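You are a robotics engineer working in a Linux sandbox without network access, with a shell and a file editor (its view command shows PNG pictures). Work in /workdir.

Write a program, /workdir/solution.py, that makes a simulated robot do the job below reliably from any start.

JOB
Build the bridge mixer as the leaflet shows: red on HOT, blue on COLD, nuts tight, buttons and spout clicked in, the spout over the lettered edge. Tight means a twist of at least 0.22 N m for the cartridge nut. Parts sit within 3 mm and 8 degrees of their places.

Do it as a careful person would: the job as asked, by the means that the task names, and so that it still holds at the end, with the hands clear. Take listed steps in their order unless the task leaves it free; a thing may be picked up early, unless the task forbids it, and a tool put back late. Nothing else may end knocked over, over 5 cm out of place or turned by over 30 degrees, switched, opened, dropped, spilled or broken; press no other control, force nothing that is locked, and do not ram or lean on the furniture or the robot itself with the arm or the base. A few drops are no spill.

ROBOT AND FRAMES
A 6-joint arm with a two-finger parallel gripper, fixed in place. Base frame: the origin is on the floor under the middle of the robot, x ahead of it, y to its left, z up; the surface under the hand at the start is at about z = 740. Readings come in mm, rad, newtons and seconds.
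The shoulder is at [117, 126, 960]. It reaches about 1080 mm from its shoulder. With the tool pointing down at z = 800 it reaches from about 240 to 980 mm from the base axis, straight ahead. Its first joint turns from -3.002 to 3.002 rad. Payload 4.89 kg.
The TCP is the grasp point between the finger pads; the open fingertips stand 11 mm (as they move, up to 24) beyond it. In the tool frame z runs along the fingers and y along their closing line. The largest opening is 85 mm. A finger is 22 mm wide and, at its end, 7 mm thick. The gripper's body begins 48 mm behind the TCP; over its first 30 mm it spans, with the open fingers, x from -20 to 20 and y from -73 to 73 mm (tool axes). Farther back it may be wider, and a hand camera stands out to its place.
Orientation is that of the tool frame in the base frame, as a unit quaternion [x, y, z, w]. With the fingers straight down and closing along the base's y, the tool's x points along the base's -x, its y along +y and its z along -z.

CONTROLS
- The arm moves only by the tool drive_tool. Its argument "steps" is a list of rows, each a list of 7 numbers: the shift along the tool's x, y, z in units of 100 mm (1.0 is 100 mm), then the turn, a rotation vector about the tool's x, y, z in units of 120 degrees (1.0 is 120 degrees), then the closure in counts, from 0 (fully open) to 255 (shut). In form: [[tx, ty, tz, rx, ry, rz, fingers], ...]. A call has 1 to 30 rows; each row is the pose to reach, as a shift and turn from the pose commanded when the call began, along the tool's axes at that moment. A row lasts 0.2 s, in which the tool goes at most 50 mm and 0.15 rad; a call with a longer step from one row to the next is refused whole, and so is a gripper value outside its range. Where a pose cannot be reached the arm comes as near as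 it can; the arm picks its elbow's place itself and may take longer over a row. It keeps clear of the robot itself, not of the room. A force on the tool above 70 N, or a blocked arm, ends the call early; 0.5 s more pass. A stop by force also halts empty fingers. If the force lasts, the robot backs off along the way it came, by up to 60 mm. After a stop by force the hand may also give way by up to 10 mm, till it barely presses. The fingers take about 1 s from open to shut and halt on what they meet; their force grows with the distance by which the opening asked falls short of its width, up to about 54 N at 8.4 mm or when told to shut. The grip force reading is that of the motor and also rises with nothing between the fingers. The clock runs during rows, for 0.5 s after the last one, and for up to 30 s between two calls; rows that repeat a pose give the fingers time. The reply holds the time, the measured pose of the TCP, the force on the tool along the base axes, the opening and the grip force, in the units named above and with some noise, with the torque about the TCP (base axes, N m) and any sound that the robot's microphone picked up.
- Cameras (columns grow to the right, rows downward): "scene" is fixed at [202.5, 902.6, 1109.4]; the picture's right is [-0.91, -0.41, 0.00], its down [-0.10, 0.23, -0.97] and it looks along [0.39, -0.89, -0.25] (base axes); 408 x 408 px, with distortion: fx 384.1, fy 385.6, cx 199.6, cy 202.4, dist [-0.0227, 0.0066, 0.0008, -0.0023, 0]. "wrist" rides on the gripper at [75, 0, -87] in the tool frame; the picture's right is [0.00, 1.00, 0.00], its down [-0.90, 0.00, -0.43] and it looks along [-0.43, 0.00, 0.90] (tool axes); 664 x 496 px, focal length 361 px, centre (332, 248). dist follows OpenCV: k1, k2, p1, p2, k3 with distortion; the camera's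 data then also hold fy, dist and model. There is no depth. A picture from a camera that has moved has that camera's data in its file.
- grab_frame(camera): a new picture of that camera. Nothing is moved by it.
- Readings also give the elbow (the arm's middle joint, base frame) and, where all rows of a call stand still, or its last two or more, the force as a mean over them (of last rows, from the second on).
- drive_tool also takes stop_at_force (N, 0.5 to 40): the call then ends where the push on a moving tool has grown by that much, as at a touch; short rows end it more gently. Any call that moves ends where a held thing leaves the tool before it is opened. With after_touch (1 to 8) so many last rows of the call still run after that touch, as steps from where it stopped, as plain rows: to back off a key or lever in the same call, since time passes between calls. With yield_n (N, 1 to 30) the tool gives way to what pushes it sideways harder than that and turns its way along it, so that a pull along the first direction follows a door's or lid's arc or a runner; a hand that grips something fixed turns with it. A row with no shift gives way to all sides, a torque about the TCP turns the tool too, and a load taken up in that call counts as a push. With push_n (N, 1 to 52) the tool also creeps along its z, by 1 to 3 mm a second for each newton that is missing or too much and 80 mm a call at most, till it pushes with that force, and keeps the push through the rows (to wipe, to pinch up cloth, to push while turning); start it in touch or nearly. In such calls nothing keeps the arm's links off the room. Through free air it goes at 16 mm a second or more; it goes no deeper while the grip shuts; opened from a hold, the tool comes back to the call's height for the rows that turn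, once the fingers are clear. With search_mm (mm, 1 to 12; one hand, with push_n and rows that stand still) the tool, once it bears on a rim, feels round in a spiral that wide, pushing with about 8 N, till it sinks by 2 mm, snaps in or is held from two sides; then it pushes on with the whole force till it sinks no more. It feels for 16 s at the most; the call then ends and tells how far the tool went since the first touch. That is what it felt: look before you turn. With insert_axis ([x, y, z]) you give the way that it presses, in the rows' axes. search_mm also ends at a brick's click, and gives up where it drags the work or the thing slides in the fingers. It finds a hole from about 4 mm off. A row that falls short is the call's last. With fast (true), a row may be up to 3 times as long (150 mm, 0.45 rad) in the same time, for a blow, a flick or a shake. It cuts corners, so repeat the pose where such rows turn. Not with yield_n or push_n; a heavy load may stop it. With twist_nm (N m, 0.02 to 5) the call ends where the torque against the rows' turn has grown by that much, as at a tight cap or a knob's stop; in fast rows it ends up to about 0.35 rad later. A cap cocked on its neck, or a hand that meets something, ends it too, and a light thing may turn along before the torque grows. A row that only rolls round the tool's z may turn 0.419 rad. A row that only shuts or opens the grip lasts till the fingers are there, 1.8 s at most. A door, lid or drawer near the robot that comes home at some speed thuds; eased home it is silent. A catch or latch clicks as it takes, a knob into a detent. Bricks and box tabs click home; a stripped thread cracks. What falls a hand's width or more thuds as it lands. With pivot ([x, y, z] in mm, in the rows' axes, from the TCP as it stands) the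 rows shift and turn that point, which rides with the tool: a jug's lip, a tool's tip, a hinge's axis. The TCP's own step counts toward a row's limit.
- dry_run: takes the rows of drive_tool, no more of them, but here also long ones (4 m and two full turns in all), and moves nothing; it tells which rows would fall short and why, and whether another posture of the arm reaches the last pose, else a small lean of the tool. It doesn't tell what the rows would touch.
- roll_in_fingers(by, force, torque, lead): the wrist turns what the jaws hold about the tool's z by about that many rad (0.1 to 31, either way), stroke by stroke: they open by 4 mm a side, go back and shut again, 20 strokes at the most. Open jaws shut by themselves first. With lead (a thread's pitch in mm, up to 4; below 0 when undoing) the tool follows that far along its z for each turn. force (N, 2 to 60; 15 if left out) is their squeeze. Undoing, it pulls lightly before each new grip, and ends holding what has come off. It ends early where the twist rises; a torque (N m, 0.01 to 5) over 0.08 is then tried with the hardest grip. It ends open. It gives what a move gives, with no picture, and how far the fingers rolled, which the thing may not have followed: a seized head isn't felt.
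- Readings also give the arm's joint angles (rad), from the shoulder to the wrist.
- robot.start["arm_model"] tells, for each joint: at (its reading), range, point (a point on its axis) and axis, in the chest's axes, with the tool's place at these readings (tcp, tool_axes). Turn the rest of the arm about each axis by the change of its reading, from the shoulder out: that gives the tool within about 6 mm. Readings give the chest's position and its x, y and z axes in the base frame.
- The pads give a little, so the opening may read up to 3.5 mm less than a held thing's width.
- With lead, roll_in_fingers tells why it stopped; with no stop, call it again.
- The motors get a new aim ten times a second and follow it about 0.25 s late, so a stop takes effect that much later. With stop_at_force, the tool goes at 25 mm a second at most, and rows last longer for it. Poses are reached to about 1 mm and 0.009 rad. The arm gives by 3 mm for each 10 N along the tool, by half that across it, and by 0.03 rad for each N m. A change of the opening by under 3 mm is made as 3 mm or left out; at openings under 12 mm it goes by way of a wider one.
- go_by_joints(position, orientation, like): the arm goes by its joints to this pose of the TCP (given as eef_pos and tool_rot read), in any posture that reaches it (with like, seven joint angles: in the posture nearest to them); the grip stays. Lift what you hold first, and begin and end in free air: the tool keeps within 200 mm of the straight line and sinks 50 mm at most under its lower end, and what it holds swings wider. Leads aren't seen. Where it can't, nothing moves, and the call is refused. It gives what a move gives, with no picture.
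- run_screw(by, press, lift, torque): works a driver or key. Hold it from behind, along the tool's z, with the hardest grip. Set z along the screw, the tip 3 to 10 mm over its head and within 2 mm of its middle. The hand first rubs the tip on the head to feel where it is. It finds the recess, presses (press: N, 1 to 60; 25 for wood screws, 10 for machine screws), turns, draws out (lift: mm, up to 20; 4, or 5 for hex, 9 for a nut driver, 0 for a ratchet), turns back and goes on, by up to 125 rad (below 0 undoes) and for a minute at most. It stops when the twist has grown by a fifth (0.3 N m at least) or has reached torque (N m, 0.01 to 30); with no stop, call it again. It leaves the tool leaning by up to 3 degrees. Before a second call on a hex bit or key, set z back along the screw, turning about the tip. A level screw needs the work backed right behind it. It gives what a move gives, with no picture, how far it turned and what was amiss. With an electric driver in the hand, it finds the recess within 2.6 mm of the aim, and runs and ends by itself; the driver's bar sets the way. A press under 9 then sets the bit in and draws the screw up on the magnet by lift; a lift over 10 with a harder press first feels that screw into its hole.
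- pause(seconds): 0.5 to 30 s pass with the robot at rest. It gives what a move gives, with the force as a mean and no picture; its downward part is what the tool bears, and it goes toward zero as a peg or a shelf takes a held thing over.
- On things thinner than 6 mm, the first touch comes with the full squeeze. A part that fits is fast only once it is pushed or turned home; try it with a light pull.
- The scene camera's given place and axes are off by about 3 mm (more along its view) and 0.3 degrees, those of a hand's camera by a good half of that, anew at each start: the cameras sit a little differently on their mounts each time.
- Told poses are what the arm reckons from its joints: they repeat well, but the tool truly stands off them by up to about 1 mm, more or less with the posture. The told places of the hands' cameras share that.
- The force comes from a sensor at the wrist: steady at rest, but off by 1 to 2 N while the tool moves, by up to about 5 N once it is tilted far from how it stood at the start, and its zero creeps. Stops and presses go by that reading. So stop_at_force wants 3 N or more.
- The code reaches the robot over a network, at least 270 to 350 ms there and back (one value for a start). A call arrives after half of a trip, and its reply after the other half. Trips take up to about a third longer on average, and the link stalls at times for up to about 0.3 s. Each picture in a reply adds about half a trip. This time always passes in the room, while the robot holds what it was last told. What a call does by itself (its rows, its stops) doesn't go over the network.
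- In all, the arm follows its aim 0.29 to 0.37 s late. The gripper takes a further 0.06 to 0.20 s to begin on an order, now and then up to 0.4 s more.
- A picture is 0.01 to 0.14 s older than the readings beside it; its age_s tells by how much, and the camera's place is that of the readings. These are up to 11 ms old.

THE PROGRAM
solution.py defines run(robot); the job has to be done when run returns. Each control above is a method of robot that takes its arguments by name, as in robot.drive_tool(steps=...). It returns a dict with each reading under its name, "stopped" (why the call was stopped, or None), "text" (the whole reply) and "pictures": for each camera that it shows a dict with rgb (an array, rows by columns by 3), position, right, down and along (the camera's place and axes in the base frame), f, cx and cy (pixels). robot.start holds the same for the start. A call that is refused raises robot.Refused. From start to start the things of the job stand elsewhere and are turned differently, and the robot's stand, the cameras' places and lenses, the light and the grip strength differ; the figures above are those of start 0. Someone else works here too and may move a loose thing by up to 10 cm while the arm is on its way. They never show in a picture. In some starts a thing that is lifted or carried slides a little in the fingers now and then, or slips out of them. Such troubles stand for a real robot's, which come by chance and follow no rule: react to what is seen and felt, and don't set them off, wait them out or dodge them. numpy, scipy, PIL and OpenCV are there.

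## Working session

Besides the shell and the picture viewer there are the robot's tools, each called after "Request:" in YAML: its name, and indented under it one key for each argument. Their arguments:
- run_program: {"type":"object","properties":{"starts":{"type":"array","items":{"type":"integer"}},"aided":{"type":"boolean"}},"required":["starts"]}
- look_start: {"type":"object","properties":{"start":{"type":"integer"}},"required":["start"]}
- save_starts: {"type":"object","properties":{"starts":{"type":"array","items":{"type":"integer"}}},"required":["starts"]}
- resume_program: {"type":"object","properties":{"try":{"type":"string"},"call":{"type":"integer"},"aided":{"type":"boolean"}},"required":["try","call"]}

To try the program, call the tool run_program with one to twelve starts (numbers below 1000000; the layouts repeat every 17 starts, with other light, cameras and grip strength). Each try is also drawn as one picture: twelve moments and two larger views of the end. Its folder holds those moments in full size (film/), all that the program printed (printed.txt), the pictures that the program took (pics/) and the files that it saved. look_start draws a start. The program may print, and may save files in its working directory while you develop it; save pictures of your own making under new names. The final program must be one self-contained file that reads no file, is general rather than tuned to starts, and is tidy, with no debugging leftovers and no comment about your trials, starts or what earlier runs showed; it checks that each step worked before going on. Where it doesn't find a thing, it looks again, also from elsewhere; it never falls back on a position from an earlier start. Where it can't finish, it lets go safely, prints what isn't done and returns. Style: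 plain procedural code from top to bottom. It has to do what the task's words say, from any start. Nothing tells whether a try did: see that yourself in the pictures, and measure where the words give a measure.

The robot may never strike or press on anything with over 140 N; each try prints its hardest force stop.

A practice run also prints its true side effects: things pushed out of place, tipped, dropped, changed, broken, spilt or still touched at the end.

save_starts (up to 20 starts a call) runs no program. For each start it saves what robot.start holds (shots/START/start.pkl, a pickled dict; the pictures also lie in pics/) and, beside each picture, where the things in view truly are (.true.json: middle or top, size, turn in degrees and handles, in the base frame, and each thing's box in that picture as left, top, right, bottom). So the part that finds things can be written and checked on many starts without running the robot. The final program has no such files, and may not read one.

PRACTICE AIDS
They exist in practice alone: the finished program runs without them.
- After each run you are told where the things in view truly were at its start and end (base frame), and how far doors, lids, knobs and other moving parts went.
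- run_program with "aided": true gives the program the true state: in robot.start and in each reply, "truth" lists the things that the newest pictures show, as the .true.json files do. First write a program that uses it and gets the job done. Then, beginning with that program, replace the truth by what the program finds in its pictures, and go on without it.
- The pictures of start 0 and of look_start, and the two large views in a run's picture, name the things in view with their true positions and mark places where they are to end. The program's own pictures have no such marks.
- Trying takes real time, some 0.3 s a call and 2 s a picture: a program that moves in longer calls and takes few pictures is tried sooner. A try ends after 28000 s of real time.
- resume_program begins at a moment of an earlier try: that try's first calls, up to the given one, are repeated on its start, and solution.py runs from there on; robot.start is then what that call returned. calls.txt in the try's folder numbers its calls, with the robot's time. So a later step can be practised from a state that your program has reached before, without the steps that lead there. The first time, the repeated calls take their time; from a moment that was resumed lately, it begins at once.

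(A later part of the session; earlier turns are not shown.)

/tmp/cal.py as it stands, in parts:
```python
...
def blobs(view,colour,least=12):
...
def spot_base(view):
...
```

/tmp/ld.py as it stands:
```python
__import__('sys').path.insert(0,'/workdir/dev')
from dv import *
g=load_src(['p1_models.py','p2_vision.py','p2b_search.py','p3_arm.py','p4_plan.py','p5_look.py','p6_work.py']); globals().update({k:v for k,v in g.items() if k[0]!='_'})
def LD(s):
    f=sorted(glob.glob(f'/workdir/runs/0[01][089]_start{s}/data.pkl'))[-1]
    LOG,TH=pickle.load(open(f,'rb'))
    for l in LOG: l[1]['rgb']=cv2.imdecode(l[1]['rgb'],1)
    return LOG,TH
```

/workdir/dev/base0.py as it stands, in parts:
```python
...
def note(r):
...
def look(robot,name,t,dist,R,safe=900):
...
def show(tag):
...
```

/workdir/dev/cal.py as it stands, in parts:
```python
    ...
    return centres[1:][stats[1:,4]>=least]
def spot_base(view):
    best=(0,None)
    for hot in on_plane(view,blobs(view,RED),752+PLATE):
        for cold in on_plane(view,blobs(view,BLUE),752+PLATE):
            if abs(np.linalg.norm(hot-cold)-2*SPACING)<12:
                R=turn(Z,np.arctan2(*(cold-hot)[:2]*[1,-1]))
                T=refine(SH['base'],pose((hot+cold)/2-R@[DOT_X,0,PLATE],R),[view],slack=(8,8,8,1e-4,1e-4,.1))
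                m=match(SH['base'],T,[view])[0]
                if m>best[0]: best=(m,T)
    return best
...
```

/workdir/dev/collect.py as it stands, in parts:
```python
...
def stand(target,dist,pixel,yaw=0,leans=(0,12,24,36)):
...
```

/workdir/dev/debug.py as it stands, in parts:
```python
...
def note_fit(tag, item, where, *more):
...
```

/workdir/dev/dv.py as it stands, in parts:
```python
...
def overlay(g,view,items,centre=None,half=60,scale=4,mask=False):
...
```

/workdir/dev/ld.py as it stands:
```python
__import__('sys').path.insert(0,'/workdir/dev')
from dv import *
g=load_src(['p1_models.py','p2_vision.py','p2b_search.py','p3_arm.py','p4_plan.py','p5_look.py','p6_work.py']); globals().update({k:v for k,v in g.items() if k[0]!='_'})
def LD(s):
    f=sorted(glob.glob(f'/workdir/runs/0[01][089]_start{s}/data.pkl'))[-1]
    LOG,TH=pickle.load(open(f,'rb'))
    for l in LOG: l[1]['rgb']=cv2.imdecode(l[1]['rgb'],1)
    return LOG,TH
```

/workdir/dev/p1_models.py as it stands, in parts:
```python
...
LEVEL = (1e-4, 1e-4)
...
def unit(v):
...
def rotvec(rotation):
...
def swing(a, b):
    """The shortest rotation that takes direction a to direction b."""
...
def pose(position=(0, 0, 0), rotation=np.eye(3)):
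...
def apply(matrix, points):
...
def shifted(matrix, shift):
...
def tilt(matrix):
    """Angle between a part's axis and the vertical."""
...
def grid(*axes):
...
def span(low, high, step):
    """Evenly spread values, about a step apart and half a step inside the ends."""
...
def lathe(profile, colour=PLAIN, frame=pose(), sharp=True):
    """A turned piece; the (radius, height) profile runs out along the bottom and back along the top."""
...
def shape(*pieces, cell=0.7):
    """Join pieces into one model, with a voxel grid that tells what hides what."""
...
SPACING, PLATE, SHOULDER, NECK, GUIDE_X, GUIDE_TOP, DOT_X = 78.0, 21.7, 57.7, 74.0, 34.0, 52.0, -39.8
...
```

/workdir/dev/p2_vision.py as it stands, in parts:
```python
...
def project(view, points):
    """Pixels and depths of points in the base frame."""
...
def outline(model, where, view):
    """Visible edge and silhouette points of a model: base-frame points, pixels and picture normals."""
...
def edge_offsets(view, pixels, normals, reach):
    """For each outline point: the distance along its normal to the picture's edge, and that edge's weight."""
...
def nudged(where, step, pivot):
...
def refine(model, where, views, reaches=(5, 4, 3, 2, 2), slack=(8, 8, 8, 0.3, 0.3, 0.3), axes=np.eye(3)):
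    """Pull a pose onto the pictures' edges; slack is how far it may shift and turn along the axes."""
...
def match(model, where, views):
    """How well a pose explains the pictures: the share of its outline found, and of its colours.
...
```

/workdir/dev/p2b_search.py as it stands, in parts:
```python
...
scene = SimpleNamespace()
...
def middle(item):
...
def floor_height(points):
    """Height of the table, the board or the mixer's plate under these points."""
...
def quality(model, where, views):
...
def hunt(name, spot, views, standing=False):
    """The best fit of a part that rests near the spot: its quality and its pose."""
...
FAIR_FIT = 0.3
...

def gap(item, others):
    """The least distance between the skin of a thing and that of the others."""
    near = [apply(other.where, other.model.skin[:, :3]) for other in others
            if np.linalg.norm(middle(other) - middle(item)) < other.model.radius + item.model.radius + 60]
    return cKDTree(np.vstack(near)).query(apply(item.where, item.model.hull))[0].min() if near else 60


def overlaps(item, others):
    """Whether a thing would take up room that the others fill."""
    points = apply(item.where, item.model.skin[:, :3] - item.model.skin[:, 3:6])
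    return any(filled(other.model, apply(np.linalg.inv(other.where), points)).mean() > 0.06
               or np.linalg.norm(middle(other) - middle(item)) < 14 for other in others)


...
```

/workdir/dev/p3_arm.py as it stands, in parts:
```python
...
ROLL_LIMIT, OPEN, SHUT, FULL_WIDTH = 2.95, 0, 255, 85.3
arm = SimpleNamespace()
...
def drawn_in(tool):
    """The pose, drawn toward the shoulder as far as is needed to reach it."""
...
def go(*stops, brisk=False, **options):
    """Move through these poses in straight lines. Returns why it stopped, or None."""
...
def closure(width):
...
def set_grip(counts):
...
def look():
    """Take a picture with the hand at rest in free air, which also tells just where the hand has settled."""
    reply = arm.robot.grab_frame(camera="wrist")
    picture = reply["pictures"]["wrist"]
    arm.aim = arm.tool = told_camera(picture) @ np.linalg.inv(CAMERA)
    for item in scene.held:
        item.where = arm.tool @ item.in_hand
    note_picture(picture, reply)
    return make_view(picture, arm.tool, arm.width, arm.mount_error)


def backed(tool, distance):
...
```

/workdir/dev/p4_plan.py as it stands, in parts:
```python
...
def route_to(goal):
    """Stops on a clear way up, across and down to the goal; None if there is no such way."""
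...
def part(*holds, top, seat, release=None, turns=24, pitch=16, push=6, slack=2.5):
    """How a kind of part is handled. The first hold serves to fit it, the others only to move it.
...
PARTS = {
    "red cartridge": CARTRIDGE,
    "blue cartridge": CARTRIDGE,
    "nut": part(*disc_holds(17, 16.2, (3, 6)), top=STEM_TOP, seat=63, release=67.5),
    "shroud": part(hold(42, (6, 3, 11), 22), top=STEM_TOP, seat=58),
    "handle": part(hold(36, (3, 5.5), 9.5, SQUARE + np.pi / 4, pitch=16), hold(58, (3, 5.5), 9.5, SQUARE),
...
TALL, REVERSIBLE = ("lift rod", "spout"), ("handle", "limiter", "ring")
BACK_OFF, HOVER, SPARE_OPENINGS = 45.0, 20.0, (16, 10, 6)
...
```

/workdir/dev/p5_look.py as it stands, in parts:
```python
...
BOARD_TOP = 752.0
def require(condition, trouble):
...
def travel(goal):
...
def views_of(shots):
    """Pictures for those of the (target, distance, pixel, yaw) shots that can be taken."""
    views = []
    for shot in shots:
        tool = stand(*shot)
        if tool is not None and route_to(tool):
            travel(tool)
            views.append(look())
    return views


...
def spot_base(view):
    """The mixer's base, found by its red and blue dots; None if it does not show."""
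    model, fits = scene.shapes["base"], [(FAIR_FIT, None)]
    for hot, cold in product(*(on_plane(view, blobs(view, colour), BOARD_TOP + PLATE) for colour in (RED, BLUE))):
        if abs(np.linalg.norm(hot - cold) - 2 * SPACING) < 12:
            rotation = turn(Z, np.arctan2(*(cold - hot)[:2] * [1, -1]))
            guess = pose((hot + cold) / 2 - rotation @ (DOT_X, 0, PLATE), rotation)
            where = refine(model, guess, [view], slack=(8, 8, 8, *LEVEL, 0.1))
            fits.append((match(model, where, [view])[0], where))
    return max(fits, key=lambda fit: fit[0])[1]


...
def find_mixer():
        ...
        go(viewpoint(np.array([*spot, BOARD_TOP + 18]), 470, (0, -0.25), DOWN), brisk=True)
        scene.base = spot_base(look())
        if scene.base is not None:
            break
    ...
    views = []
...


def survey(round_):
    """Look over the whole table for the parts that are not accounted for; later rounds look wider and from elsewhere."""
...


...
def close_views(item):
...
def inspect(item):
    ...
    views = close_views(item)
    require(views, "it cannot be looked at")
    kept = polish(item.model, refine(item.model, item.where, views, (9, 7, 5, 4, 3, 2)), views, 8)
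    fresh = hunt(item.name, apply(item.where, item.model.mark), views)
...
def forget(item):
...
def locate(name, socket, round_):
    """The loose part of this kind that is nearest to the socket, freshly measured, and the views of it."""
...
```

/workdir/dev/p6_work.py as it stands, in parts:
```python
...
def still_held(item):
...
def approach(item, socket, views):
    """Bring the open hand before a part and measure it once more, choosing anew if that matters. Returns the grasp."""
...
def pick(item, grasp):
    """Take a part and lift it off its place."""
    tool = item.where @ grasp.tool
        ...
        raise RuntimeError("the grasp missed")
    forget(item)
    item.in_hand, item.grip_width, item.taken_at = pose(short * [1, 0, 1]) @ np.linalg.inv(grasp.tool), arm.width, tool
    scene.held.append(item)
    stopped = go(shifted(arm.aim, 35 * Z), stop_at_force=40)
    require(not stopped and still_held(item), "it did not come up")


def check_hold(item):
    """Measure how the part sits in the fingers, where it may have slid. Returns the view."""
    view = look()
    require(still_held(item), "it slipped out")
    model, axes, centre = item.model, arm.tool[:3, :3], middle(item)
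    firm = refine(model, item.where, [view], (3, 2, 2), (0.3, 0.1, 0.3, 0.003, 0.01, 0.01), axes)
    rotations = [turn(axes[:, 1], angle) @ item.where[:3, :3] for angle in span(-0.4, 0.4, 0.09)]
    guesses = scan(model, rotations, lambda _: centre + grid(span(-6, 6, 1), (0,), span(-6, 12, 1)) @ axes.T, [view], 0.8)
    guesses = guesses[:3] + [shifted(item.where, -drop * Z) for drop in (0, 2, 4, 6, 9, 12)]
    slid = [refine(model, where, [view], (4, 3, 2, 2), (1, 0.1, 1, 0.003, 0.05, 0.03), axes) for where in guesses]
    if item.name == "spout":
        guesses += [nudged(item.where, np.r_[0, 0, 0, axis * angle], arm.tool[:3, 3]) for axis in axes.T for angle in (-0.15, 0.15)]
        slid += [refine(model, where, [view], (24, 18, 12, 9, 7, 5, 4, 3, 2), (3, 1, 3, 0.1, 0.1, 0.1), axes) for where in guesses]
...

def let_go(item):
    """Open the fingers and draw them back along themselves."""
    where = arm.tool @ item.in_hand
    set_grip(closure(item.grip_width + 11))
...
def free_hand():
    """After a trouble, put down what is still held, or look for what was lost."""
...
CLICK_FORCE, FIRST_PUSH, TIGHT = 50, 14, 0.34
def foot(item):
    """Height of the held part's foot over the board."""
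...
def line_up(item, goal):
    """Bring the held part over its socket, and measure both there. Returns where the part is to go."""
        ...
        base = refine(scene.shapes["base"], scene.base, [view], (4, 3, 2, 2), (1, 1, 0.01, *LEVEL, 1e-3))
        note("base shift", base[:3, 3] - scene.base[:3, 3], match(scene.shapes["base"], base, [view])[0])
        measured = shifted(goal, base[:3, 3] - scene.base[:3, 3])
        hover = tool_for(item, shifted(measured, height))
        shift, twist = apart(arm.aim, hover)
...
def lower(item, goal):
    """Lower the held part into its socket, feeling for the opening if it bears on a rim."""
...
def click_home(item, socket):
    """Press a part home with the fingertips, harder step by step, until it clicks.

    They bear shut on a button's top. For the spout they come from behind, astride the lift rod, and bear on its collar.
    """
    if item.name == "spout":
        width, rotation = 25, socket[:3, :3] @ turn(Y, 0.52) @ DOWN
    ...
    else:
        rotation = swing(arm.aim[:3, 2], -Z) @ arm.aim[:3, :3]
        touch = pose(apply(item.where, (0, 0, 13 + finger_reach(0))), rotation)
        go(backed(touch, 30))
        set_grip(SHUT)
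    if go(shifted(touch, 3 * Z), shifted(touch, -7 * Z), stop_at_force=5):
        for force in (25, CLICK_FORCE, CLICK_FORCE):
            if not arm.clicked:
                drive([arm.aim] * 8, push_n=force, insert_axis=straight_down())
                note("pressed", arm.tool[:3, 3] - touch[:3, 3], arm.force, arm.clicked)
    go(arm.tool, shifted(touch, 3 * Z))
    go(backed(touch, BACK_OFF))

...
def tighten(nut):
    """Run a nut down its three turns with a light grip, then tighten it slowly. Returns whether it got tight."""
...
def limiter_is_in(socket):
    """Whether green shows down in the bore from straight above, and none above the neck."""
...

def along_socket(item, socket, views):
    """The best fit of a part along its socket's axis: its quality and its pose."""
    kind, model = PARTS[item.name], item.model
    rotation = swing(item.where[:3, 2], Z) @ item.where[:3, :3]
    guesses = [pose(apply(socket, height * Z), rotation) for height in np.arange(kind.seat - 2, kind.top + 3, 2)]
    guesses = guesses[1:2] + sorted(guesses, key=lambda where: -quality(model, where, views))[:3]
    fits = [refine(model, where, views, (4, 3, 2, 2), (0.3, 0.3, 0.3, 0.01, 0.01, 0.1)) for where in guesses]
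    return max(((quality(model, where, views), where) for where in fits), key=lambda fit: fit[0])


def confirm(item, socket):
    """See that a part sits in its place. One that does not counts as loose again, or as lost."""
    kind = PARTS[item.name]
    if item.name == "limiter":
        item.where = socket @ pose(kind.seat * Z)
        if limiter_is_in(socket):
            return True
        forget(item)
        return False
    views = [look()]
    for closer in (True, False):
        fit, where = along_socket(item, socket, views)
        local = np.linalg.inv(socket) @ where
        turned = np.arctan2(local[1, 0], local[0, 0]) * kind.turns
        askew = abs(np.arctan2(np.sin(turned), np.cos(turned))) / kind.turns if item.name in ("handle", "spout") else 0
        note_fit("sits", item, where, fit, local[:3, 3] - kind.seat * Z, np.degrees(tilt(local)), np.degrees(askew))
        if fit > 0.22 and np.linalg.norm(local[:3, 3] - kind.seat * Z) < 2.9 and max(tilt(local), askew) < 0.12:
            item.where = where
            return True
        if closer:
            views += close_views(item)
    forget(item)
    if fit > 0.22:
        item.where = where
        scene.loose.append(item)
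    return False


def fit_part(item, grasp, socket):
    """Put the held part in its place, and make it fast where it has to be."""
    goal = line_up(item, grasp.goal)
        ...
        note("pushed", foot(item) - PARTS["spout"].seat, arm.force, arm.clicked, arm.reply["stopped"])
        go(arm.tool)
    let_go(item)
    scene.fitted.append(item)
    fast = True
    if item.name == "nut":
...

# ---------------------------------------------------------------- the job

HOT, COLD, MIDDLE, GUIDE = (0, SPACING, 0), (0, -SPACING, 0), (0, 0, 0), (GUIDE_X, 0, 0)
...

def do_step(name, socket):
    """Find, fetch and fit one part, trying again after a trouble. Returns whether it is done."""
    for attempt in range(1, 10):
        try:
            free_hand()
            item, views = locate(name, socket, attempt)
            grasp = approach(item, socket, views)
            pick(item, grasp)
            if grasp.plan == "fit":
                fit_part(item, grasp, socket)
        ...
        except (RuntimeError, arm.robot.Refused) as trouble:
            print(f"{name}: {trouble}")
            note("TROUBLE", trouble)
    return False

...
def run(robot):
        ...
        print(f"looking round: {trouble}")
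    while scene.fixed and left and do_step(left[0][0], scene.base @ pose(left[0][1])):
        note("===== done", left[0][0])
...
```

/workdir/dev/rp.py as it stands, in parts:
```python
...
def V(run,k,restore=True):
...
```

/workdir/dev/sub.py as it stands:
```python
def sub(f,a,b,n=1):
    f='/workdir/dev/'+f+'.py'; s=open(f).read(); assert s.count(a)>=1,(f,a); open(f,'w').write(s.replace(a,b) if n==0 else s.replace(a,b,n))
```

View /tmp/s.png

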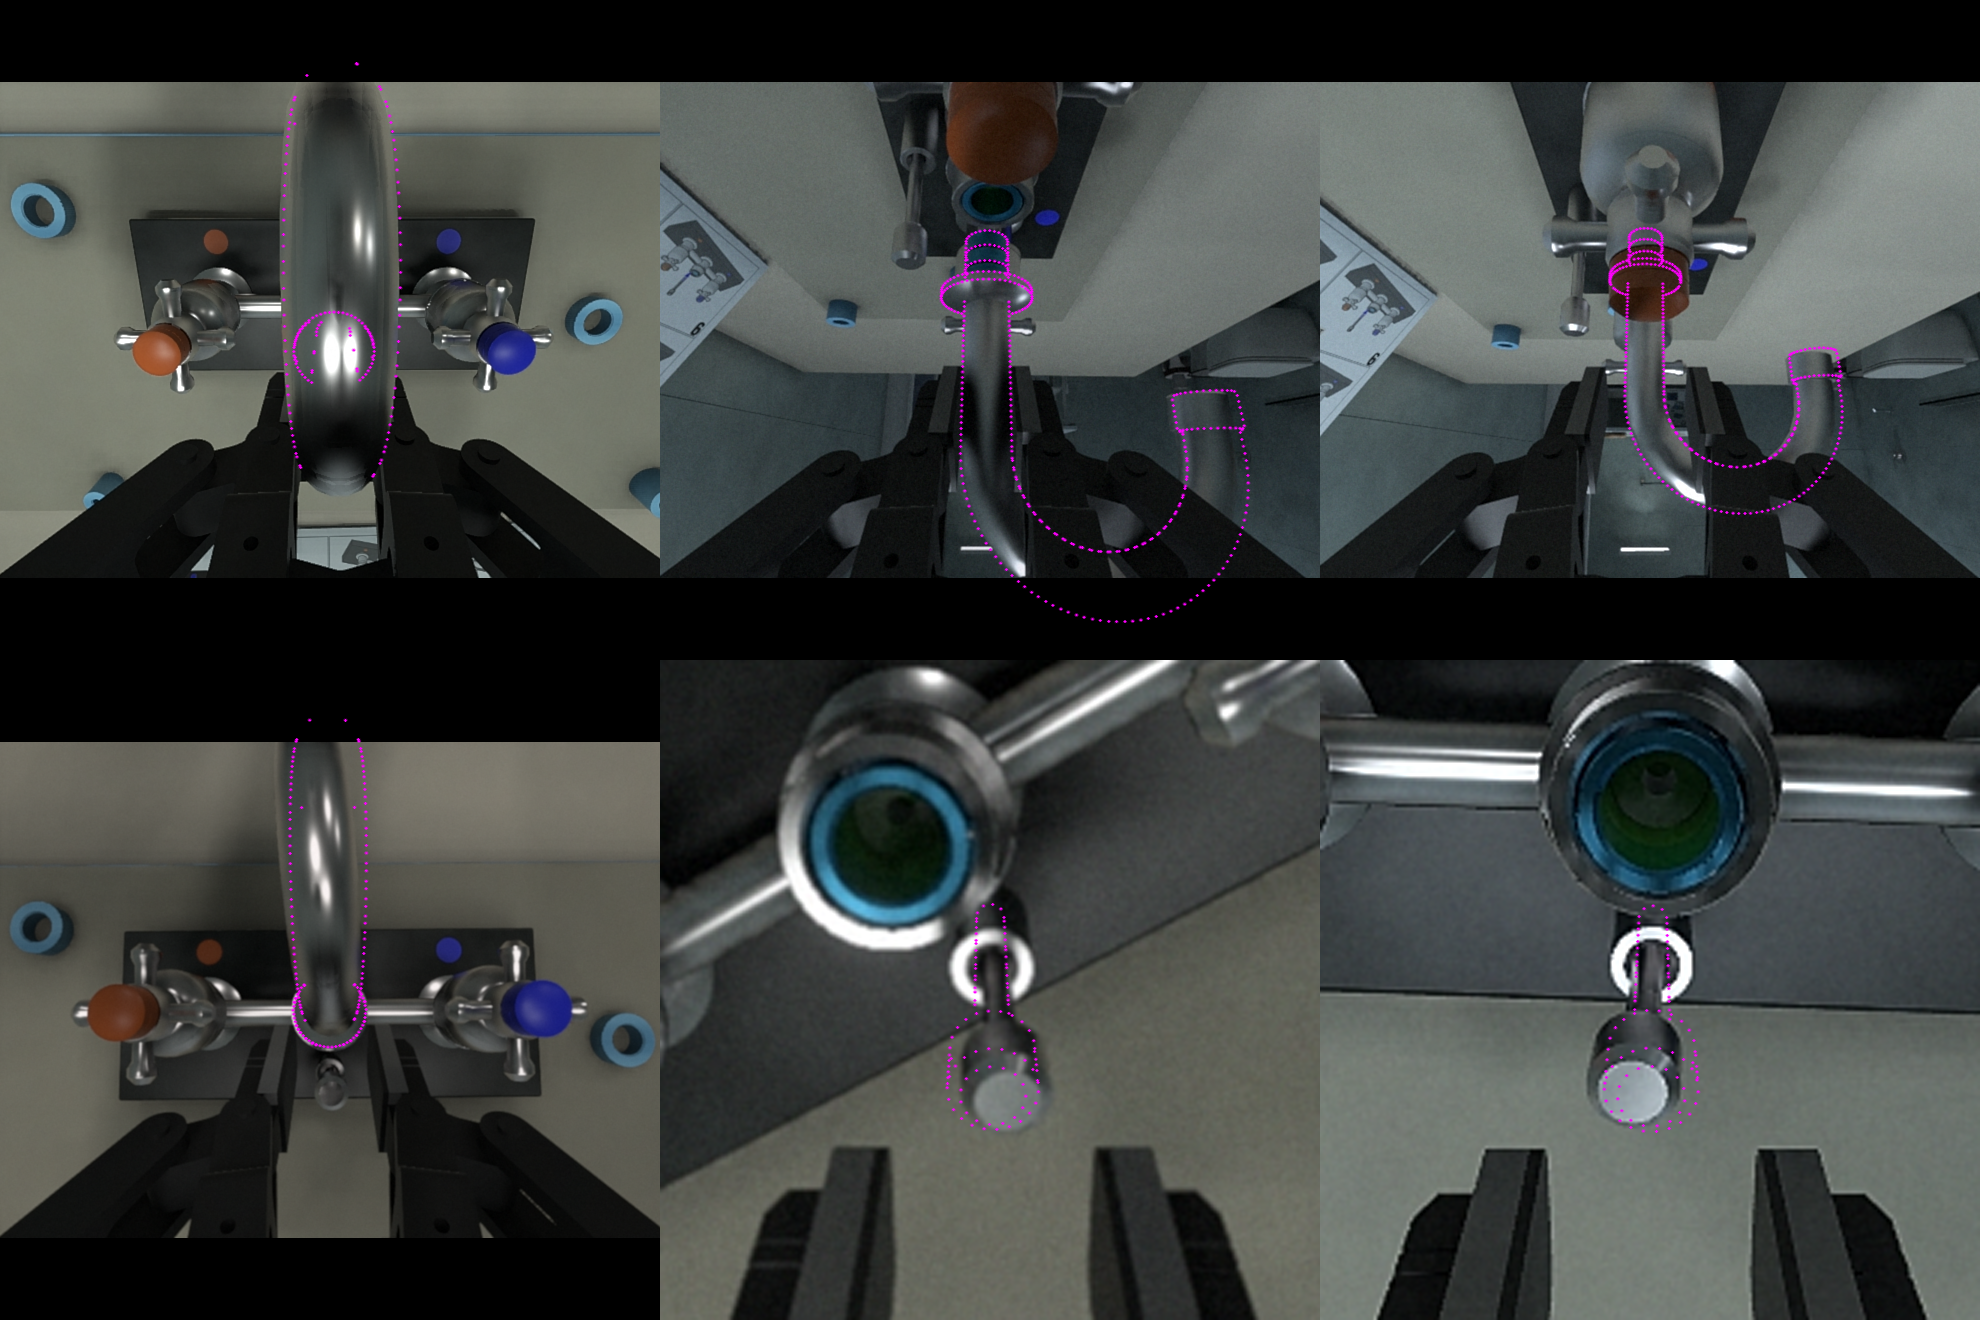

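```bash
cd /workdir; export OMP_NUM_THREADS=1 OPENBLAS_NUM_THREADS=1; mkdir -p bak && cp dev/p?_*.py dev/p2b_search.py bak/; cat > /tmp/e.py <<'E'
exec(open('/workdir/dev/sub.py').read())
# lift
sub('p6_work','''    scene.held.append(item)
    stopped = go(shifted(arm.aim, 35 * Z), stop_at_force=40)
    require(not stopped and still_held(item), "it did not come up")
''','''    scene.held.append(item)


def lift(item):
    """Lift the held part off its place. One that leans in its holder is set upright first, lest it wedge and take the board along."""
    if item.name in TALL and tilt(item.where) < 0.15:
        go(nudged(arm.aim, np.r_[0, 0, 0, rotvec(swing(item.where[:3, 2], Z))], apply(item.where, 12 * Z)))
    start = arm.aim
    stopped = go(shifted(start, 35 * Z), stop_at_force=14)
    note("lifted", arm.force, arm.width, stopped)
    require(still_held(item), "it slipped out")
    if stopped and arm.force[2] < -6:
        go(start)
        let_go(item)
        scene.missed.append(item.taken_at)
    require(not stopped, "it did not come up")
''')
sub('p6_work','"""Take a part and lift it off its place."""','"""Close the fingers on a part."""')
sub('p6_work','''    forget(item)
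    item.where = where
    go(backed(arm.aim, BACK_OFF))
''','''    forget(item)
    item.where = where
    scene.loose.append(item)
    go(backed(arm.aim, BACK_OFF))
''')
sub('p6_work','''    let_go(item)
    scene.loose.append(item)
''','''    let_go(item)
''')
sub('p6_work','''        require(still_held(item), "it slipped out")
        if foot(item) < kind.release + kind.slack:
''','''        require(still_held(item), "it slipped out")
        require(item.name != "spout" or foot(item) > kind.release - 6, "it missed its socket")
        if foot(item) < kind.release + kind.slack:
''')
sub('p6_work','''        note("base shift", base[:3, 3] - scene.base[:3, 3], match(scene.shapes["base"], base, [view])[0])
''','''        note("base shift", base[:3, 3] - scene.base[:3, 3], match(scene.shapes["base"], base, [view])[0])
        require(match(scene.shapes["base"], base, [view])[0] > 0.25, "the mixer has been moved")
''')
s=open('/workdir/dev/p6_work.py').read()
a=s.index('def along_socket'); b=s.index('# ---------------------------------------------------------------- the job')
s=s[:a]+'''def along_socket(item, socket, views):
    """The best fit of a part along its socket's axis, where the tall ones have some play: its quality and its pose."""
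    kind, model = PARTS[item.name], item.model
    rotation = swing(item.where[:3, 2], Z) @ item.where[:3, :3]
    guesses = [pose(apply(socket, height * Z), rotation) for height in np.arange(kind.seat - 2, kind.top + 3, 2)]
    if item.name in TALL:
        plays = grid((0,), (0,), span(-0.2, 0.2, 0.015)) if item.name == "spout" else grid(*[span(-0.05, 0.05, 0.014)] * 2, (0,))
        guesses += [nudged(guesses[1], np.r_[0, 0, 0, play], apply(guesses[1], 15 * Z)) for play in plays]
    guesses = guesses[1:2] + sorted(guesses, key=lambda where: -quality(model, where, views))[:3]
    fits = [refine(model, where, views, (4, 3, 2, 2), (0.3, 0.3, 0.3, 0.01, 0.01, 0.1)) for where in guesses]
    return max(((quality(model, where, views), where) for where in fits), key=lambda fit: fit[0])


def confirm(item, socket):
    """Whether a part is seen to sit in its place. One that does not show there at all counts as lost."""
    kind = PARTS[item.name]
    if item.name == "limiter":
        item.where = socket @ pose(kind.seat * Z)
        if limiter_is_in(socket):
            return True
        forget(item)
        return False
    views = [look()]
    for closer in (True, False):
        fit, where = along_socket(item, socket, views)
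        local = np.linalg.inv(socket) @ where
        turned = np.arctan2(local[1, 0], local[0, 0]) * kind.turns
        askew = abs(np.arctan2(np.sin(turned), np.cos(turned))) / kind.turns if item.name in ("handle", "spout") else 0
        note_fit("sits", item, where, fit, local[:3, 3] - kind.seat * Z, np.degrees(tilt(local)), np.degrees(askew))
        if fit > 0.22 and np.linalg.norm(local[:3, 3] - kind.seat * Z) < 2.9 and max(tilt(local), askew) < 0.12:
            item.where = where
            return True
        if closer:
            views += close_views(item)
    item.where = where
    if fit <= 0.22:
        forget(item)
    return False


def fit_part(item, grasp, socket):
    """Put the held part in its place, and make it fast where it has to be."""
    goal = line_up(item, grasp.goal)
    arm.clicked = False
    lower(item, goal)
    if item.name == "spout":
        go(shifted(arm.aim, -FIRST_PUSH * Z), stop_at_force=40)
        note("pushed", foot(item) - PARTS["spout"].seat, arm.force, arm.clicked, arm.reply["stopped"])
        go(arm.tool)
    let_go(item)
    fast = True
    if item.name == "nut":
        fast = tighten(item)
    elif (item.name == "spout" or "button" in item.name) and not arm.clicked:
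        item.where = goal
        click_home(item, socket)
        fast = arm.clicked
    require(confirm(item, socket), "it does not sit in its place")
    require(fast, "it is not fast")
    forget(item)
    scene.fitted.append(item)


'''+s[b:]
open('/workdir/dev/p6_work.py','w').write(s)
sub('p6_work','''def do_step(name, socket):
    """Find, fetch and fit one part, trying again after a trouble. Returns whether it is done."""
    for attempt in range(1, 10):
        try:
            free_hand()
            item, views = locate(name, socket, attempt)
            grasp = approach(item, socket, views)
            pick(item, grasp)
''','''def do_step(name, place):
    """Find, fetch and fit one part, trying again after a trouble. Returns whether it is done."""
    troubled = False
    for attempt in range(1, 12):
        try:
            if troubled:
                free_hand()
                follow_mixer()
            troubled, socket = False, scene.base @ pose(place)
            item, views = locate(name, socket, attempt)
            grasp = approach(item, socket, views)
            pick(item, grasp)
            lift(item)
''')
sub('p6_work','''            print(f"{name}: {trouble}")
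''','''            print(f"{name}: {trouble}")
            troubled = True
''')
sub('p6_work','do_step(left[0][0], scene.base @ pose(left[0][1]))','do_step(*left[0])')
sub('p6_work','''    They bear shut on a button's top. For the spout they come from behind, astride the lift rod, and bear on its collar.
''','''    They bear shut on a button's top. For the spout they come from behind, astride the lift rod, and bear on its collar
    while they hold its pipe against turning.
''')
sub('p6_work','''        rotation = swing(arm.aim[:3, 2], -Z) @ arm.aim[:3, :3]
        touch''','''        width, rotation = 0, swing(arm.aim[:3, 2], -Z) @ arm.aim[:3, :3]
        touch''')
sub('p6_work','''        go(backed(touch, 30))
        set_grip(SHUT)
    if go(shifted(touch, 3 * Z), shifted(touch, -7 * Z), stop_at_force=5):
''','''        go(backed(touch, 30))
        set_grip(SHUT)
    if go(shifted(touch, 3 * Z), shifted(touch, -7 * Z), stop_at_force=5):
        set_grip(SHUT)
''')
sub('p6_work','''    go(arm.tool, shifted(touch, 3 * Z))
    go(backed(touch, BACK_OFF))''','''    go(arm.tool)
    set_grip(closure(width))
    go(shifted(touch, 3 * Z))
    go(backed(touch, BACK_OFF))''')
sub('p5_look','''    views = []
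    for shot in shots:
        tool = stand(*shot)
        if tool is not None and route_to(tool):
            travel(tool)
            views.append(look())
    return views
''','''    if not route_to(arm.aim):
        go(drawn_in(backed(arm.aim, 40)), stop_at_force=8)
    views = []
    for shot in shots:
        tool = stand(*shot)
        if tool is not None and route_to(tool):
            travel(tool)
            views.append(look())
    require(views, "there is no place to look from")
    return views
''')
sub('p5_look','''"""Pictures for those of the (target, distance, pixel, yaw) shots that can be taken."""''','''"""Pictures for those of the (target, distance, pixel, yaw) shots that can be taken. A hand that is hemmed in backs out first."""''')
sub('p5_look','''    require(views, "it cannot be looked at")
''','')
sub('p5_look','''def survey(round_):''','''def follow_mixer():
    """Look whether the board has been pushed; if so, all that stands on it has gone along."""
    model = scene.shapes["base"]
    views = views_of([(apply(scene.base, (-30, 0, 40)), 330, (0, -0.25), 0)])
    fits = [refine(model, where, views, (14, 10, 6, 4, 2, 2), (9, 9, 0.01, *LEVEL, 0.1))
            for where in (scene.base, spot_base(views[0], scene.base[2, 3])) if where is not None]
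    base = max(fits, key=lambda where: match(model, where, views)[0])
    note("follow", match(model, base, views)[0], match(model, scene.base, views)[0], base[:3, 3] - scene.base[:3, 3], len(fits))
    if match(model, base, views)[0] > max(FAIR_FIT, 1.5 * match(model, scene.base, views)[0]):
        for item in scene.fixed[:-1] + scene.fitted + scene.loose:
            if floor_height(middle(item)) >= scene.base[2, 3]:
                item.where = base @ np.linalg.inv(scene.base) @ item.where
        scene.base = base


def survey(round_):''')
sub('p5_look','''def spot_base(view):
    """The mixer's base, found by its red and blue dots; None if it does not show."""''','''def spot_base(view, height, leeway=0.01):
    """The mixer's base on a board at about this height, found by its red and blue dots; None if it does not show."""''')
sub('p5_look','blobs(view, colour), BOARD_TOP + PLATE)','blobs(view, colour), height + PLATE)')
sub('p5_look','slack=(8, 8, 8, *LEVEL, 0.1))','slack=(8, 8, leeway, *LEVEL, 0.1))')
sub('p5_look','spot_base(look())','spot_base(look(), BOARD_TOP, 8)')
s=open('/workdir/dev/p2b_search.py').read()
a=s.index('def gap('); b=s.index('def overlaps')
open('/workdir/dev/p2b_search.py','w').write(s[:a]+s[b:])
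sub('p3_arm','''    reply = arm.robot.grab_frame(camera="wrist")
    picture = reply["pictures"]["wrist"]''','''    reply = arm.robot.grab_frame(camera="wrist")
    picture = reply["pictures"]["wrist"]''')
E
python3 /tmp/e.py; grep -n "gap(" dev/p*.py | grep -v "_gap(" ; cat > /tmp/a.py <<'E'
exec(open('/workdir/dev/rp.py').read())
import re,glob,time
g['note']=lambda *a:None
def tr(v,name,mid):
    c=[t for t in v.truth if t['name']==name]; return min(c,key=lambda t:np.linalg.norm(mid-t['centre'])) if c else None
for f in sorted(glob.glob('/workdir/runs/016*/log.txt')):
    run=f.split('/')[-2]
    for l in open(f):
        m=re.match(r'\s*\d+ p(\d+) sits (lift rod|spout) (\S+)',l)
        if m:
            v=V(run,int(m.group(1))); it=scene.fitted[-1]; sock=scene.base@pose(GUIDE if it.name=='lift rod' else MIDDLE)
            t0=time.time(); q,w=along_socket(it,sock,[v]); loc=np.linalg.inv(sock)@w; t=tr(v,{'spout':'swan-neck spout'}.get(it.name,it.name),middle(it))
            print(run,it.name,m.group(3),'-> %.2f'%q,(loc[:3,3]-PARTS[it.name].seat*Z).round(1),'tilt %.1f yaw %.1f'%(np.degrees(tilt(loc)),np.degrees(np.arctan2(loc[1,0],loc[0,0]))),t and ((apply(w,it.model.middle)-t['centre']).round(1),t['yaw']),'%.1fs'%(time.time()-t0))
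E
python3 /tmp/a.py
```

```text
dev/pl2.py:15:        if gap(item,scene.fixed+scene.fitted)>1.5 and not overlaps(item,scene.fixed+scene.fitted) and fl.max()==fl.min(): break
dev/pl2.py:16:    gp=gap(item,scene.fixed[:1]+scene.fitted); scene.loose=[item]; sock=scene.base@pose(c); txt=''; t0=time.time()
016_start18 lift rod 0.52 -> 0.54 [ 0.  -0.2  0. ] tilt 0.4 yaw 0.0 (array([-1.1, -0.1, -0.5]), -99.0) 0.2s
016_start18 spout 0.58 -> 0.58 [-0.6  0.2 -0.1] tilt 0.3 yaw 0.3 (array([-0.5,  0.8, -2.1]), -90.0) 0.4s
016_start19 lift rod 0.37 -> 0.37 [-0.  -0.2 -0. ] tilt 0.4 yaw 0.2 (array([-0.2, -0.8, -0.1]), -94.0) 0.2s
016_start19 spout 0.58 -> 0.58 [-0.2  0.8  0.2] tilt 0.2 yaw 0.4 (array([-0.3,  0.7, -1.5]), -90.0) 0.6s
016_start21 lift rod 0.44 -> 0.46 [ 0.2 -0.3  0. ] tilt 0.8 yaw -0.1 (array([ 0.1, -0.4,  0. ]), -92.0) 0.2s
016_start21 spout 0.26 -> 0.46 [ 0.   0.1 -0. ] tilt 0.1 yaw 4.7 (array([ 0.4,  0.8, -1.7]), -86.0) 0.4s
016_start22 lift rod 0.22 -> 0.42 [-0.5 -0.5  0. ] tilt 2.2 yaw -0.1 (array([-0.5, -0.2, -1. ]), -90.0) 0.2s
016_start25 lift rod 0.48 -> 0.48 [0.  0.1 0. ] tilt 0.7 yaw 0.1 (array([-0.6, -0.3, -0.7]), -106.0) 0.2s
016_start25 spout 0.53 -> 0.53 [-0.1 -0.1 -0.1] tilt 0.1 yaw -0.2 (array([ 0.1, -0.5, -2.5]), -91.0) 0.8s
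016_start26 lift rod 0.43 -> 0.43 [0.2 0.1 0.1] tilt 0.5 yaw 0.3 (array([-0.2, -0.2, -0.4]), -96.0) 0.2s
016_start26 spout 0.39 -> 0.49 [-0.2  0.2 -0.1] tilt 0.1 yaw -1.3 (array([-0.3,  0. , -2.2]), -91.0) 0.4s
016_start28 lift rod 0.35 -> 0.36 [-0.   0.3 -0. ] tilt 0.2 yaw 0.3 (array([0.4, 0.3, 0.4]), -90.0) 0.2s
016_start28 spout 0.42 -> 0.52 [-0.1  0.1 -0.1] tilt 0.1 yaw -0.8 (array([ 0.2, -0.5, -1.4]), -91.0) 0.4s
016_start29 lift rod 0.50 -> 0.50 [ 0.1  0.  -0. ] tilt 0.2 yaw -0.2 (array([-0.2, -0.1,  0.6]), -105.0) 0.2s
016_start29 spout 0.44 -> 0.44 [-0.2  0.3  0.1] tilt 0.2 yaw 0.6 (array([-0.4, -0.9, -1. ]), -91.0) 0.9s
016_start30 lift rod 0.45 -> 0.42 [-0.  0. -0.] tilt 0.4 yaw 0.0 (array([ 0.2, -0.4,  0. ]), -101.0) 0.2s
016_start30 spout 0.58 -> 0.58 [ 0.3  0.3 -0.1] tilt 0.1 yaw -0.6 (array([-0. ,  0.4, -1.8]), -90.0) 0.9s
016_start31 lift rod 0.22 -> 0.53 [0.1 0.5 0.1] tilt 2.3 yaw 1.6 (array([-0.5,  0.1, -1. ]), -88.0) 0.2s
016_start31 spout 0.65 -> 0.66 [-0.4  0.7  0.1] tilt 0.2 yaw 0.1 (array([ 0.4,  1. , -1.5]), -90.0) 0.6s
016_start32 lift rod 0.41 -> 0.44 [ 0.1 -0.1  0. ] tilt 0.7 yaw 89.8 (array([ 1. ,  0.2, -0.2]), -10.0) 0.2s
016_start32 spout 0.51 -> 0.51 [-0.3 -0.8 -0. ] tilt 0.1 yaw 0.1 (array([ 0.7,  0.4, -1.9]), -89.0) 0.9s
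016_start33 lift rod 0.31 -> 0.29 [ 0.1  0.  -0.1] tilt 0.3 yaw 0.2 (array([0.2, 1.3, 0.6]), -90.0) 0.2s
016_start33 spout 0.35 -> 0.51 [-0.1 -0.1 -0.2] tilt 0.1 yaw -4.0 (array([-0.2,  0.9, -1.2]), -94.0) 0.9s
```

```bash
cd /workdir; export OMP_NUM_THREADS=1 OPENBLAS_NUM_THREADS=1; nproc; grep -h -E " near " runs/01[56]*/log.txt | python3 -c "
import sys,re,numpy as np
for l in sys.stdin:
    m=re.search(r'(\S+) (\S+) moved.*ERR\((\S+) (\S+) (\S+)\) tilt (\d+)/(\d+)',l)
    if m:
        a=list(map(float,m.groups()))
        if abs(a[5]-a[6])>3 or np.hypot(a[2],a[3])>1.9 or a[0]<0.6*a[1]: print(l.strip()[:150])
"; cat > /tmp/a.py <<'E'
exec(open('/workdir/dev/rp.py').read())
run='016_start33'; vs=[V(run,k) for k in (53,54,55)]
it=min((i for i in scene.loose if i.name=='shroud'),key=lambda i:np.linalg.norm(middle(i)-(873,-107,770)))
t=min((t for t in vs[0].truth if 'shroud' in t['name']),key=lambda t:np.linalg.norm(middle(it)-t['centre']))
T=refine(it.model,pose(np.array(t['centre'])-it.model.middle),vs,(3,2,2),(3,3,.1,*LEVEL,.2))
print([ (round(quality(it.model,it.where,[v]),2),round(quality(it.model,T,[v]),2)) for v in vs], apply(T,it.model.middle)-t['centre'])
q,w=hunt('shroud',apply(it.where,it.model.mark),vs[:2],standing=True); print(q,np.degrees(tilt(w)),apply(w,it.model.middle)-t['centre'])
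ims=[np.hstack([overlay(g,v,L,project(v,middle(it))[0],80,3) for v in vs]) for L in ([],[(it.model,it.where)],[(it.model,T)])]
cv2.imwrite('/tmp/s.png',np.vstack(ims))
E
python3 /tmp/a.py
```

```text
1
1016 p137 near lift rod 0.22 0.16 moved (-1.3 4.6 0.0) ERR(-3.5 2.9 0.1) tilt 86/87
1019 p138 near lift rod 0.26 0.21 moved (-1.0 0.9 0.0) ERR(-4.5 3.8 0.1) tilt 86/87
1099 p153 near lift rod 0.17 0.19 moved (0.1 4.3 0.0) ERR(-2.6 3.6 0.1) tilt 86/87
1102 p154 near lift rod 0.23 0.22 moved (-1.5 0.4 0.0) ERR(-4.1 4.0 0.1) tilt 86/87
1145 p159 near spout 0.62 0.52 moved (0.0 0.0 0.5) ERR(-1.0 1.9 -1.2) tilt 88/87
413 p54 near shroud 0.03 0.66 moved (-0.0 -0.0 -0.0) ERR(48.2 -82.0 -0.7) tilt 0/0
781 p108 near spout 0.31 0.58 moved (0.1 -0.0 -0.6) ERR(-1.1 1.0 -2.3) tilt 3/3
391 p46 near shroud 0.02 0.53 moved (0.0 0.0 -0.0) ERR(-30.7 -94.8 -0.9) tilt 0/0
735 p95 near limiter 0.68 0.73 moved (-0.0 -0.1 -0.0) ERR(0.1 0.2 0.0) tilt 0/180
809 p96 near spout 0.52 0.50 moved (0.0 0.1 0.3) ERR(-0.4 1.9 -0.6) tilt 94/95
207 p36 near nut 0.02 0.61 moved (0.0 -0.0 0.0) ERR(38.8 -90.8 0.5) tilt 0/0
440 p55 near shroud 0.20 0.39 moved (-0.1 -0.1 0.1) ERR(0.5 -1.9 1.3) tilt 11/0
840 p112 near blue button 0.63 0.76 moved (-0.0 -0.0 -0.0) ERR(-0.1 1.9 0.9) tilt 0/0
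885 p117 near limiter 0.61 0.65 moved (-0.1 0.0 -0.0) ERR(0.5 1.9 0.7) tilt 0/0
[(np.float64(0.6), np.float64(0.35)), (np.float64(0.24), np.float64(0.32)), (np.float64(0.16), np.float64(0.45))] [0.3215085  1.56387605 0.01225183]
0.3460757567800526 0.6001869768783412 [0.12193805 2.02275231 0.42817656]
```

View /tmp/s.png

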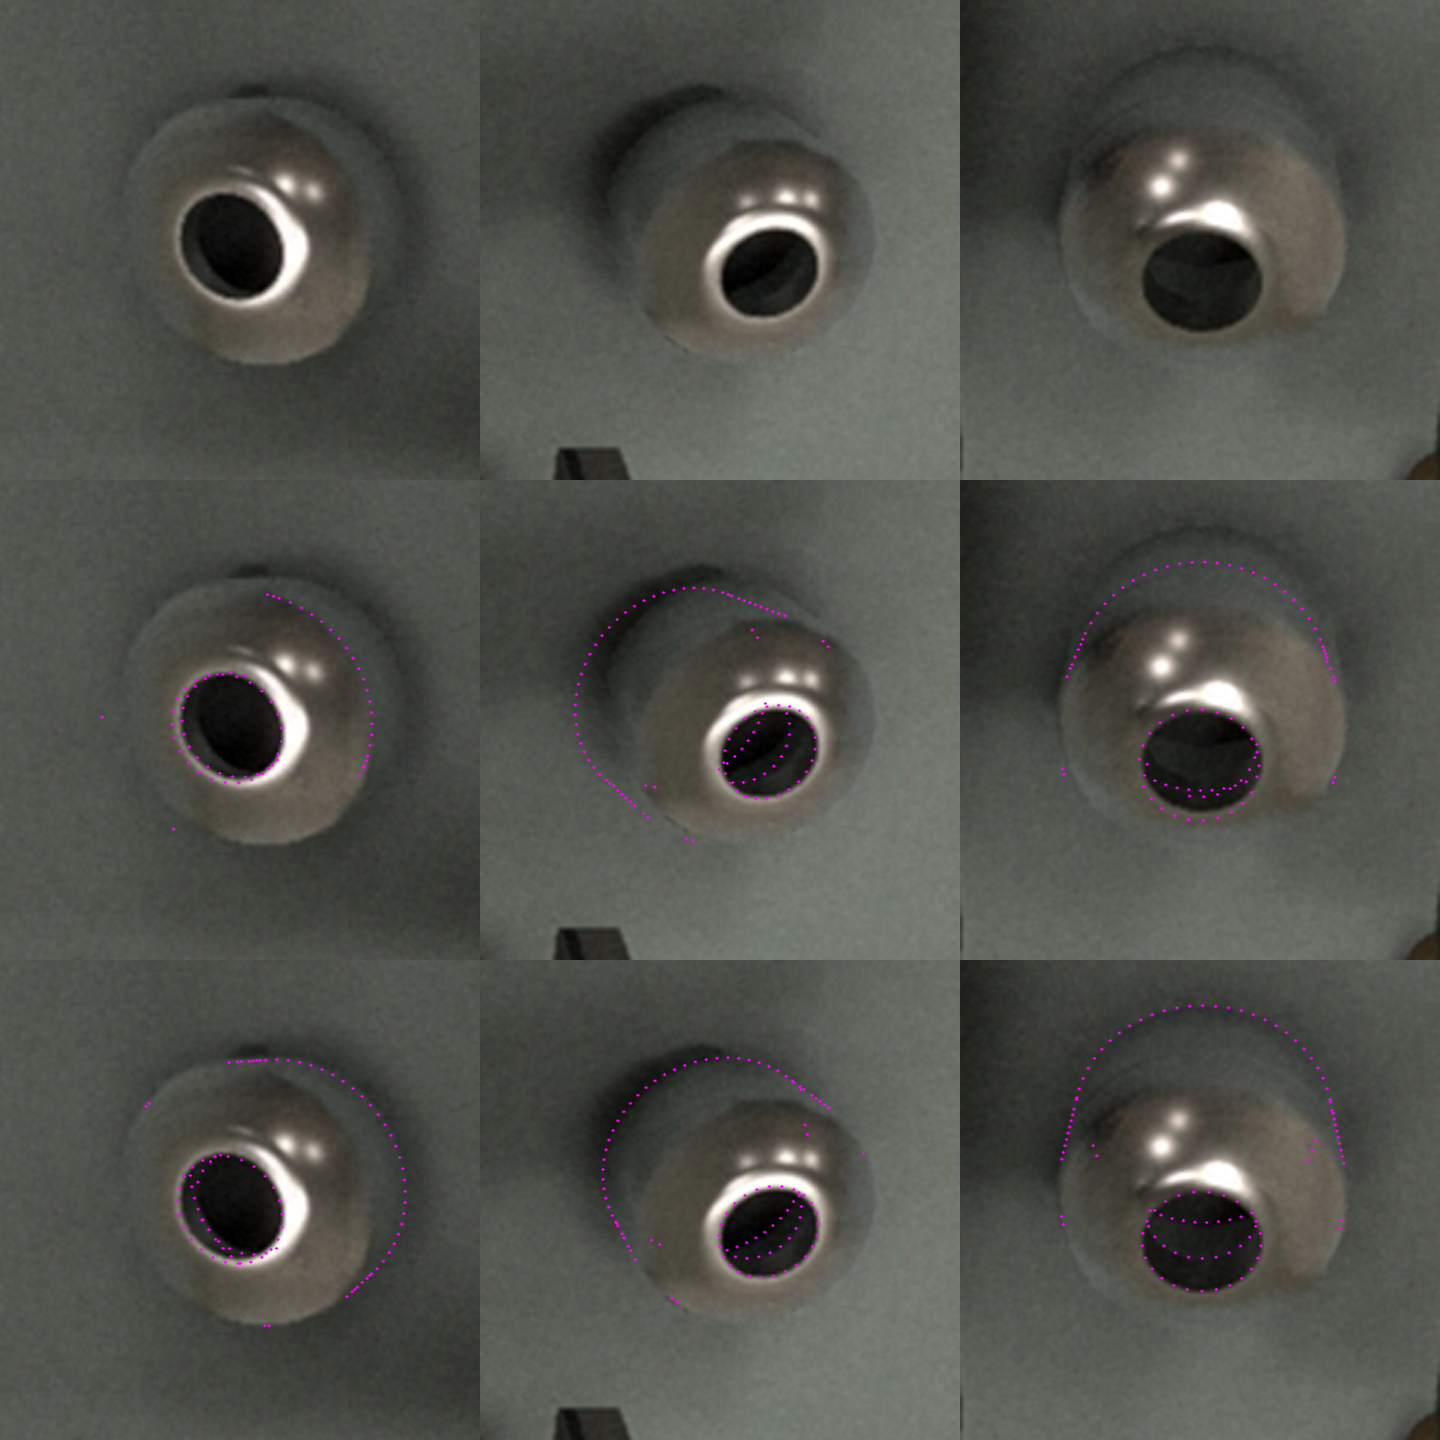

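```bash
cd /workdir; export OMP_NUM_THREADS=1 OPENBLAS_NUM_THREADS=1; cat > /tmp/a.py <<'E'
exec(open('/workdir/dev/rp.py').read())
import re,glob,time
cases=[]
for f in sorted(glob.glob('/workdir/runs/016*/log.txt')):
    run=f.split('/')[-2]
    for l in open(f):
        m=re.match(r'\s*\d+ p(\d+) near shroud (\S+).* tilt \d+/0$',l.strip())
        if m and float(m.group(2))>0.1:
            k=int(m.group(1)); vs=[V(run,j) for j in (k-2,k-1,k)]
            it=min((i for i in scene.loose if i.name=='shroud'),key=lambda i:np.linalg.norm(middle(i)-vs[-1].tool[:3,3]))
            t=min((t for t in vs[2].truth if 'shroud' in t['name']),key=lambda t:np.linalg.norm(middle(it)-t['centre']))
            c=np.array(t['centre']); c[2]=floor_height(c)+17
            T=max((refine(it.model,pose(c+d-it.model.middle),vs,(3,2,2),(3,3,.1,*LEVEL,.2)) for d in grid((-1,1),(-1,1),(0,))),key=lambda w:quality(it.model,w,vs))
            cases.append((run,k,vs,T))
scene.fixed=scene.loose=scene.fitted=scene.held=[]
def mk(prof):
    p=lathe([(18.5,0),(21,0),*prof,(8.1,34),(8.1,26),(18.5,24)])
    c=np.array([(21,0),*prof,(8.1,34)],float); n=unit(c[1:]-c[:-1])[:,::-1]*[1,-1]; a=np.arctan2(n[:,1],n[:,0])
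    for (r,z),a0,a1 in zip(c[1:],a,a[1:]):
        p['hoops']+=[[0,0,z,*Z,r,np.cos(b),np.sin(b)] for b in span(a0,a1,0.025)]
    return shape(p)
m0=scene.shapes['shroud']
print('old',np.round(sorted(quality(m0,T,vs) for _,_,vs,T in cases),2))
prof=[(21,22),(19.9,26.5),(14.8,31),(10,34)]
m=mk(prof)
print('fan',np.round(sorted(quality(m,T,vs) for _,_,vs,T in cases),2))
# offsets by normal elevation
R=[]
for _,_,vs,T in cases:
    for v in vs:
        P,px,nr=outline(m,T,v); loc=apply(np.linalg.inv(T),P); k=(loc[:,2]>21)&(np.hypot(loc[:,0],loc[:,1])>12)
        if k.sum()<2: continue
        o,w=edge_offsets(v,px[k],nr[k],5); sg=np.sign(((px[k]-project(v,apply(T,(0,0,17)))[0])*nr[k]).sum(1))
        d=unit(P[k]-v.camera[:3,3]); rad=unit((P[k]-T[:3,3])*[1,1,0]); el=np.degrees(np.arctan2((rad*d).sum(1),-d[:,2]))
        R+=list(zip(el,o*sg*project(v,P[k])[1]/v.focal,w))
R=np.array(R)
for e in range(0,50,4):
    k=(R[:,0]>=e)&(R[:,0]<e+4)&(R[:,2]>0.4)
    if k.sum(): print(e,k.sum(),np.percentile(R[k,1],[25,50,75]).round(2))
E
python3 /tmp/a.py
```

```text
old [0.38 0.42 0.44 0.46 0.48 0.48 0.49 0.51 0.51 0.53 0.54 0.54 0.54 0.55
 0.55 0.57 0.57 0.57 0.6  0.64]
fan [0.39 0.42 0.43 0.43 0.44 0.46 0.49 0.49 0.49 0.5  0.5  0.5  0.51 0.53
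 0.53 0.54 0.56 0.58 0.59 0.64]
0 293 [-0.59 -0.11  0.05]
4 293 [-0.49 -0.2   0.05]
8 289 [-0.34 -0.15  0.11]
12 493 [-0.07  0.11  0.27]
16 181 [-0.15  0.07  0.21]
20 285 [-0.1   0.08  0.2 ]
24 218 [-0.05  0.17  0.27]
28 193 [0.13 0.31 0.42]
32 72 [0.19 0.33 0.49]
36 26 [-1.78 -0.78  0.49]
40 13 [-1.66 -0.87 -0.2 ]
44 6 [-0.58 -0.41  0.72]
48 10 [-1.52 -0.07  0.46]
```

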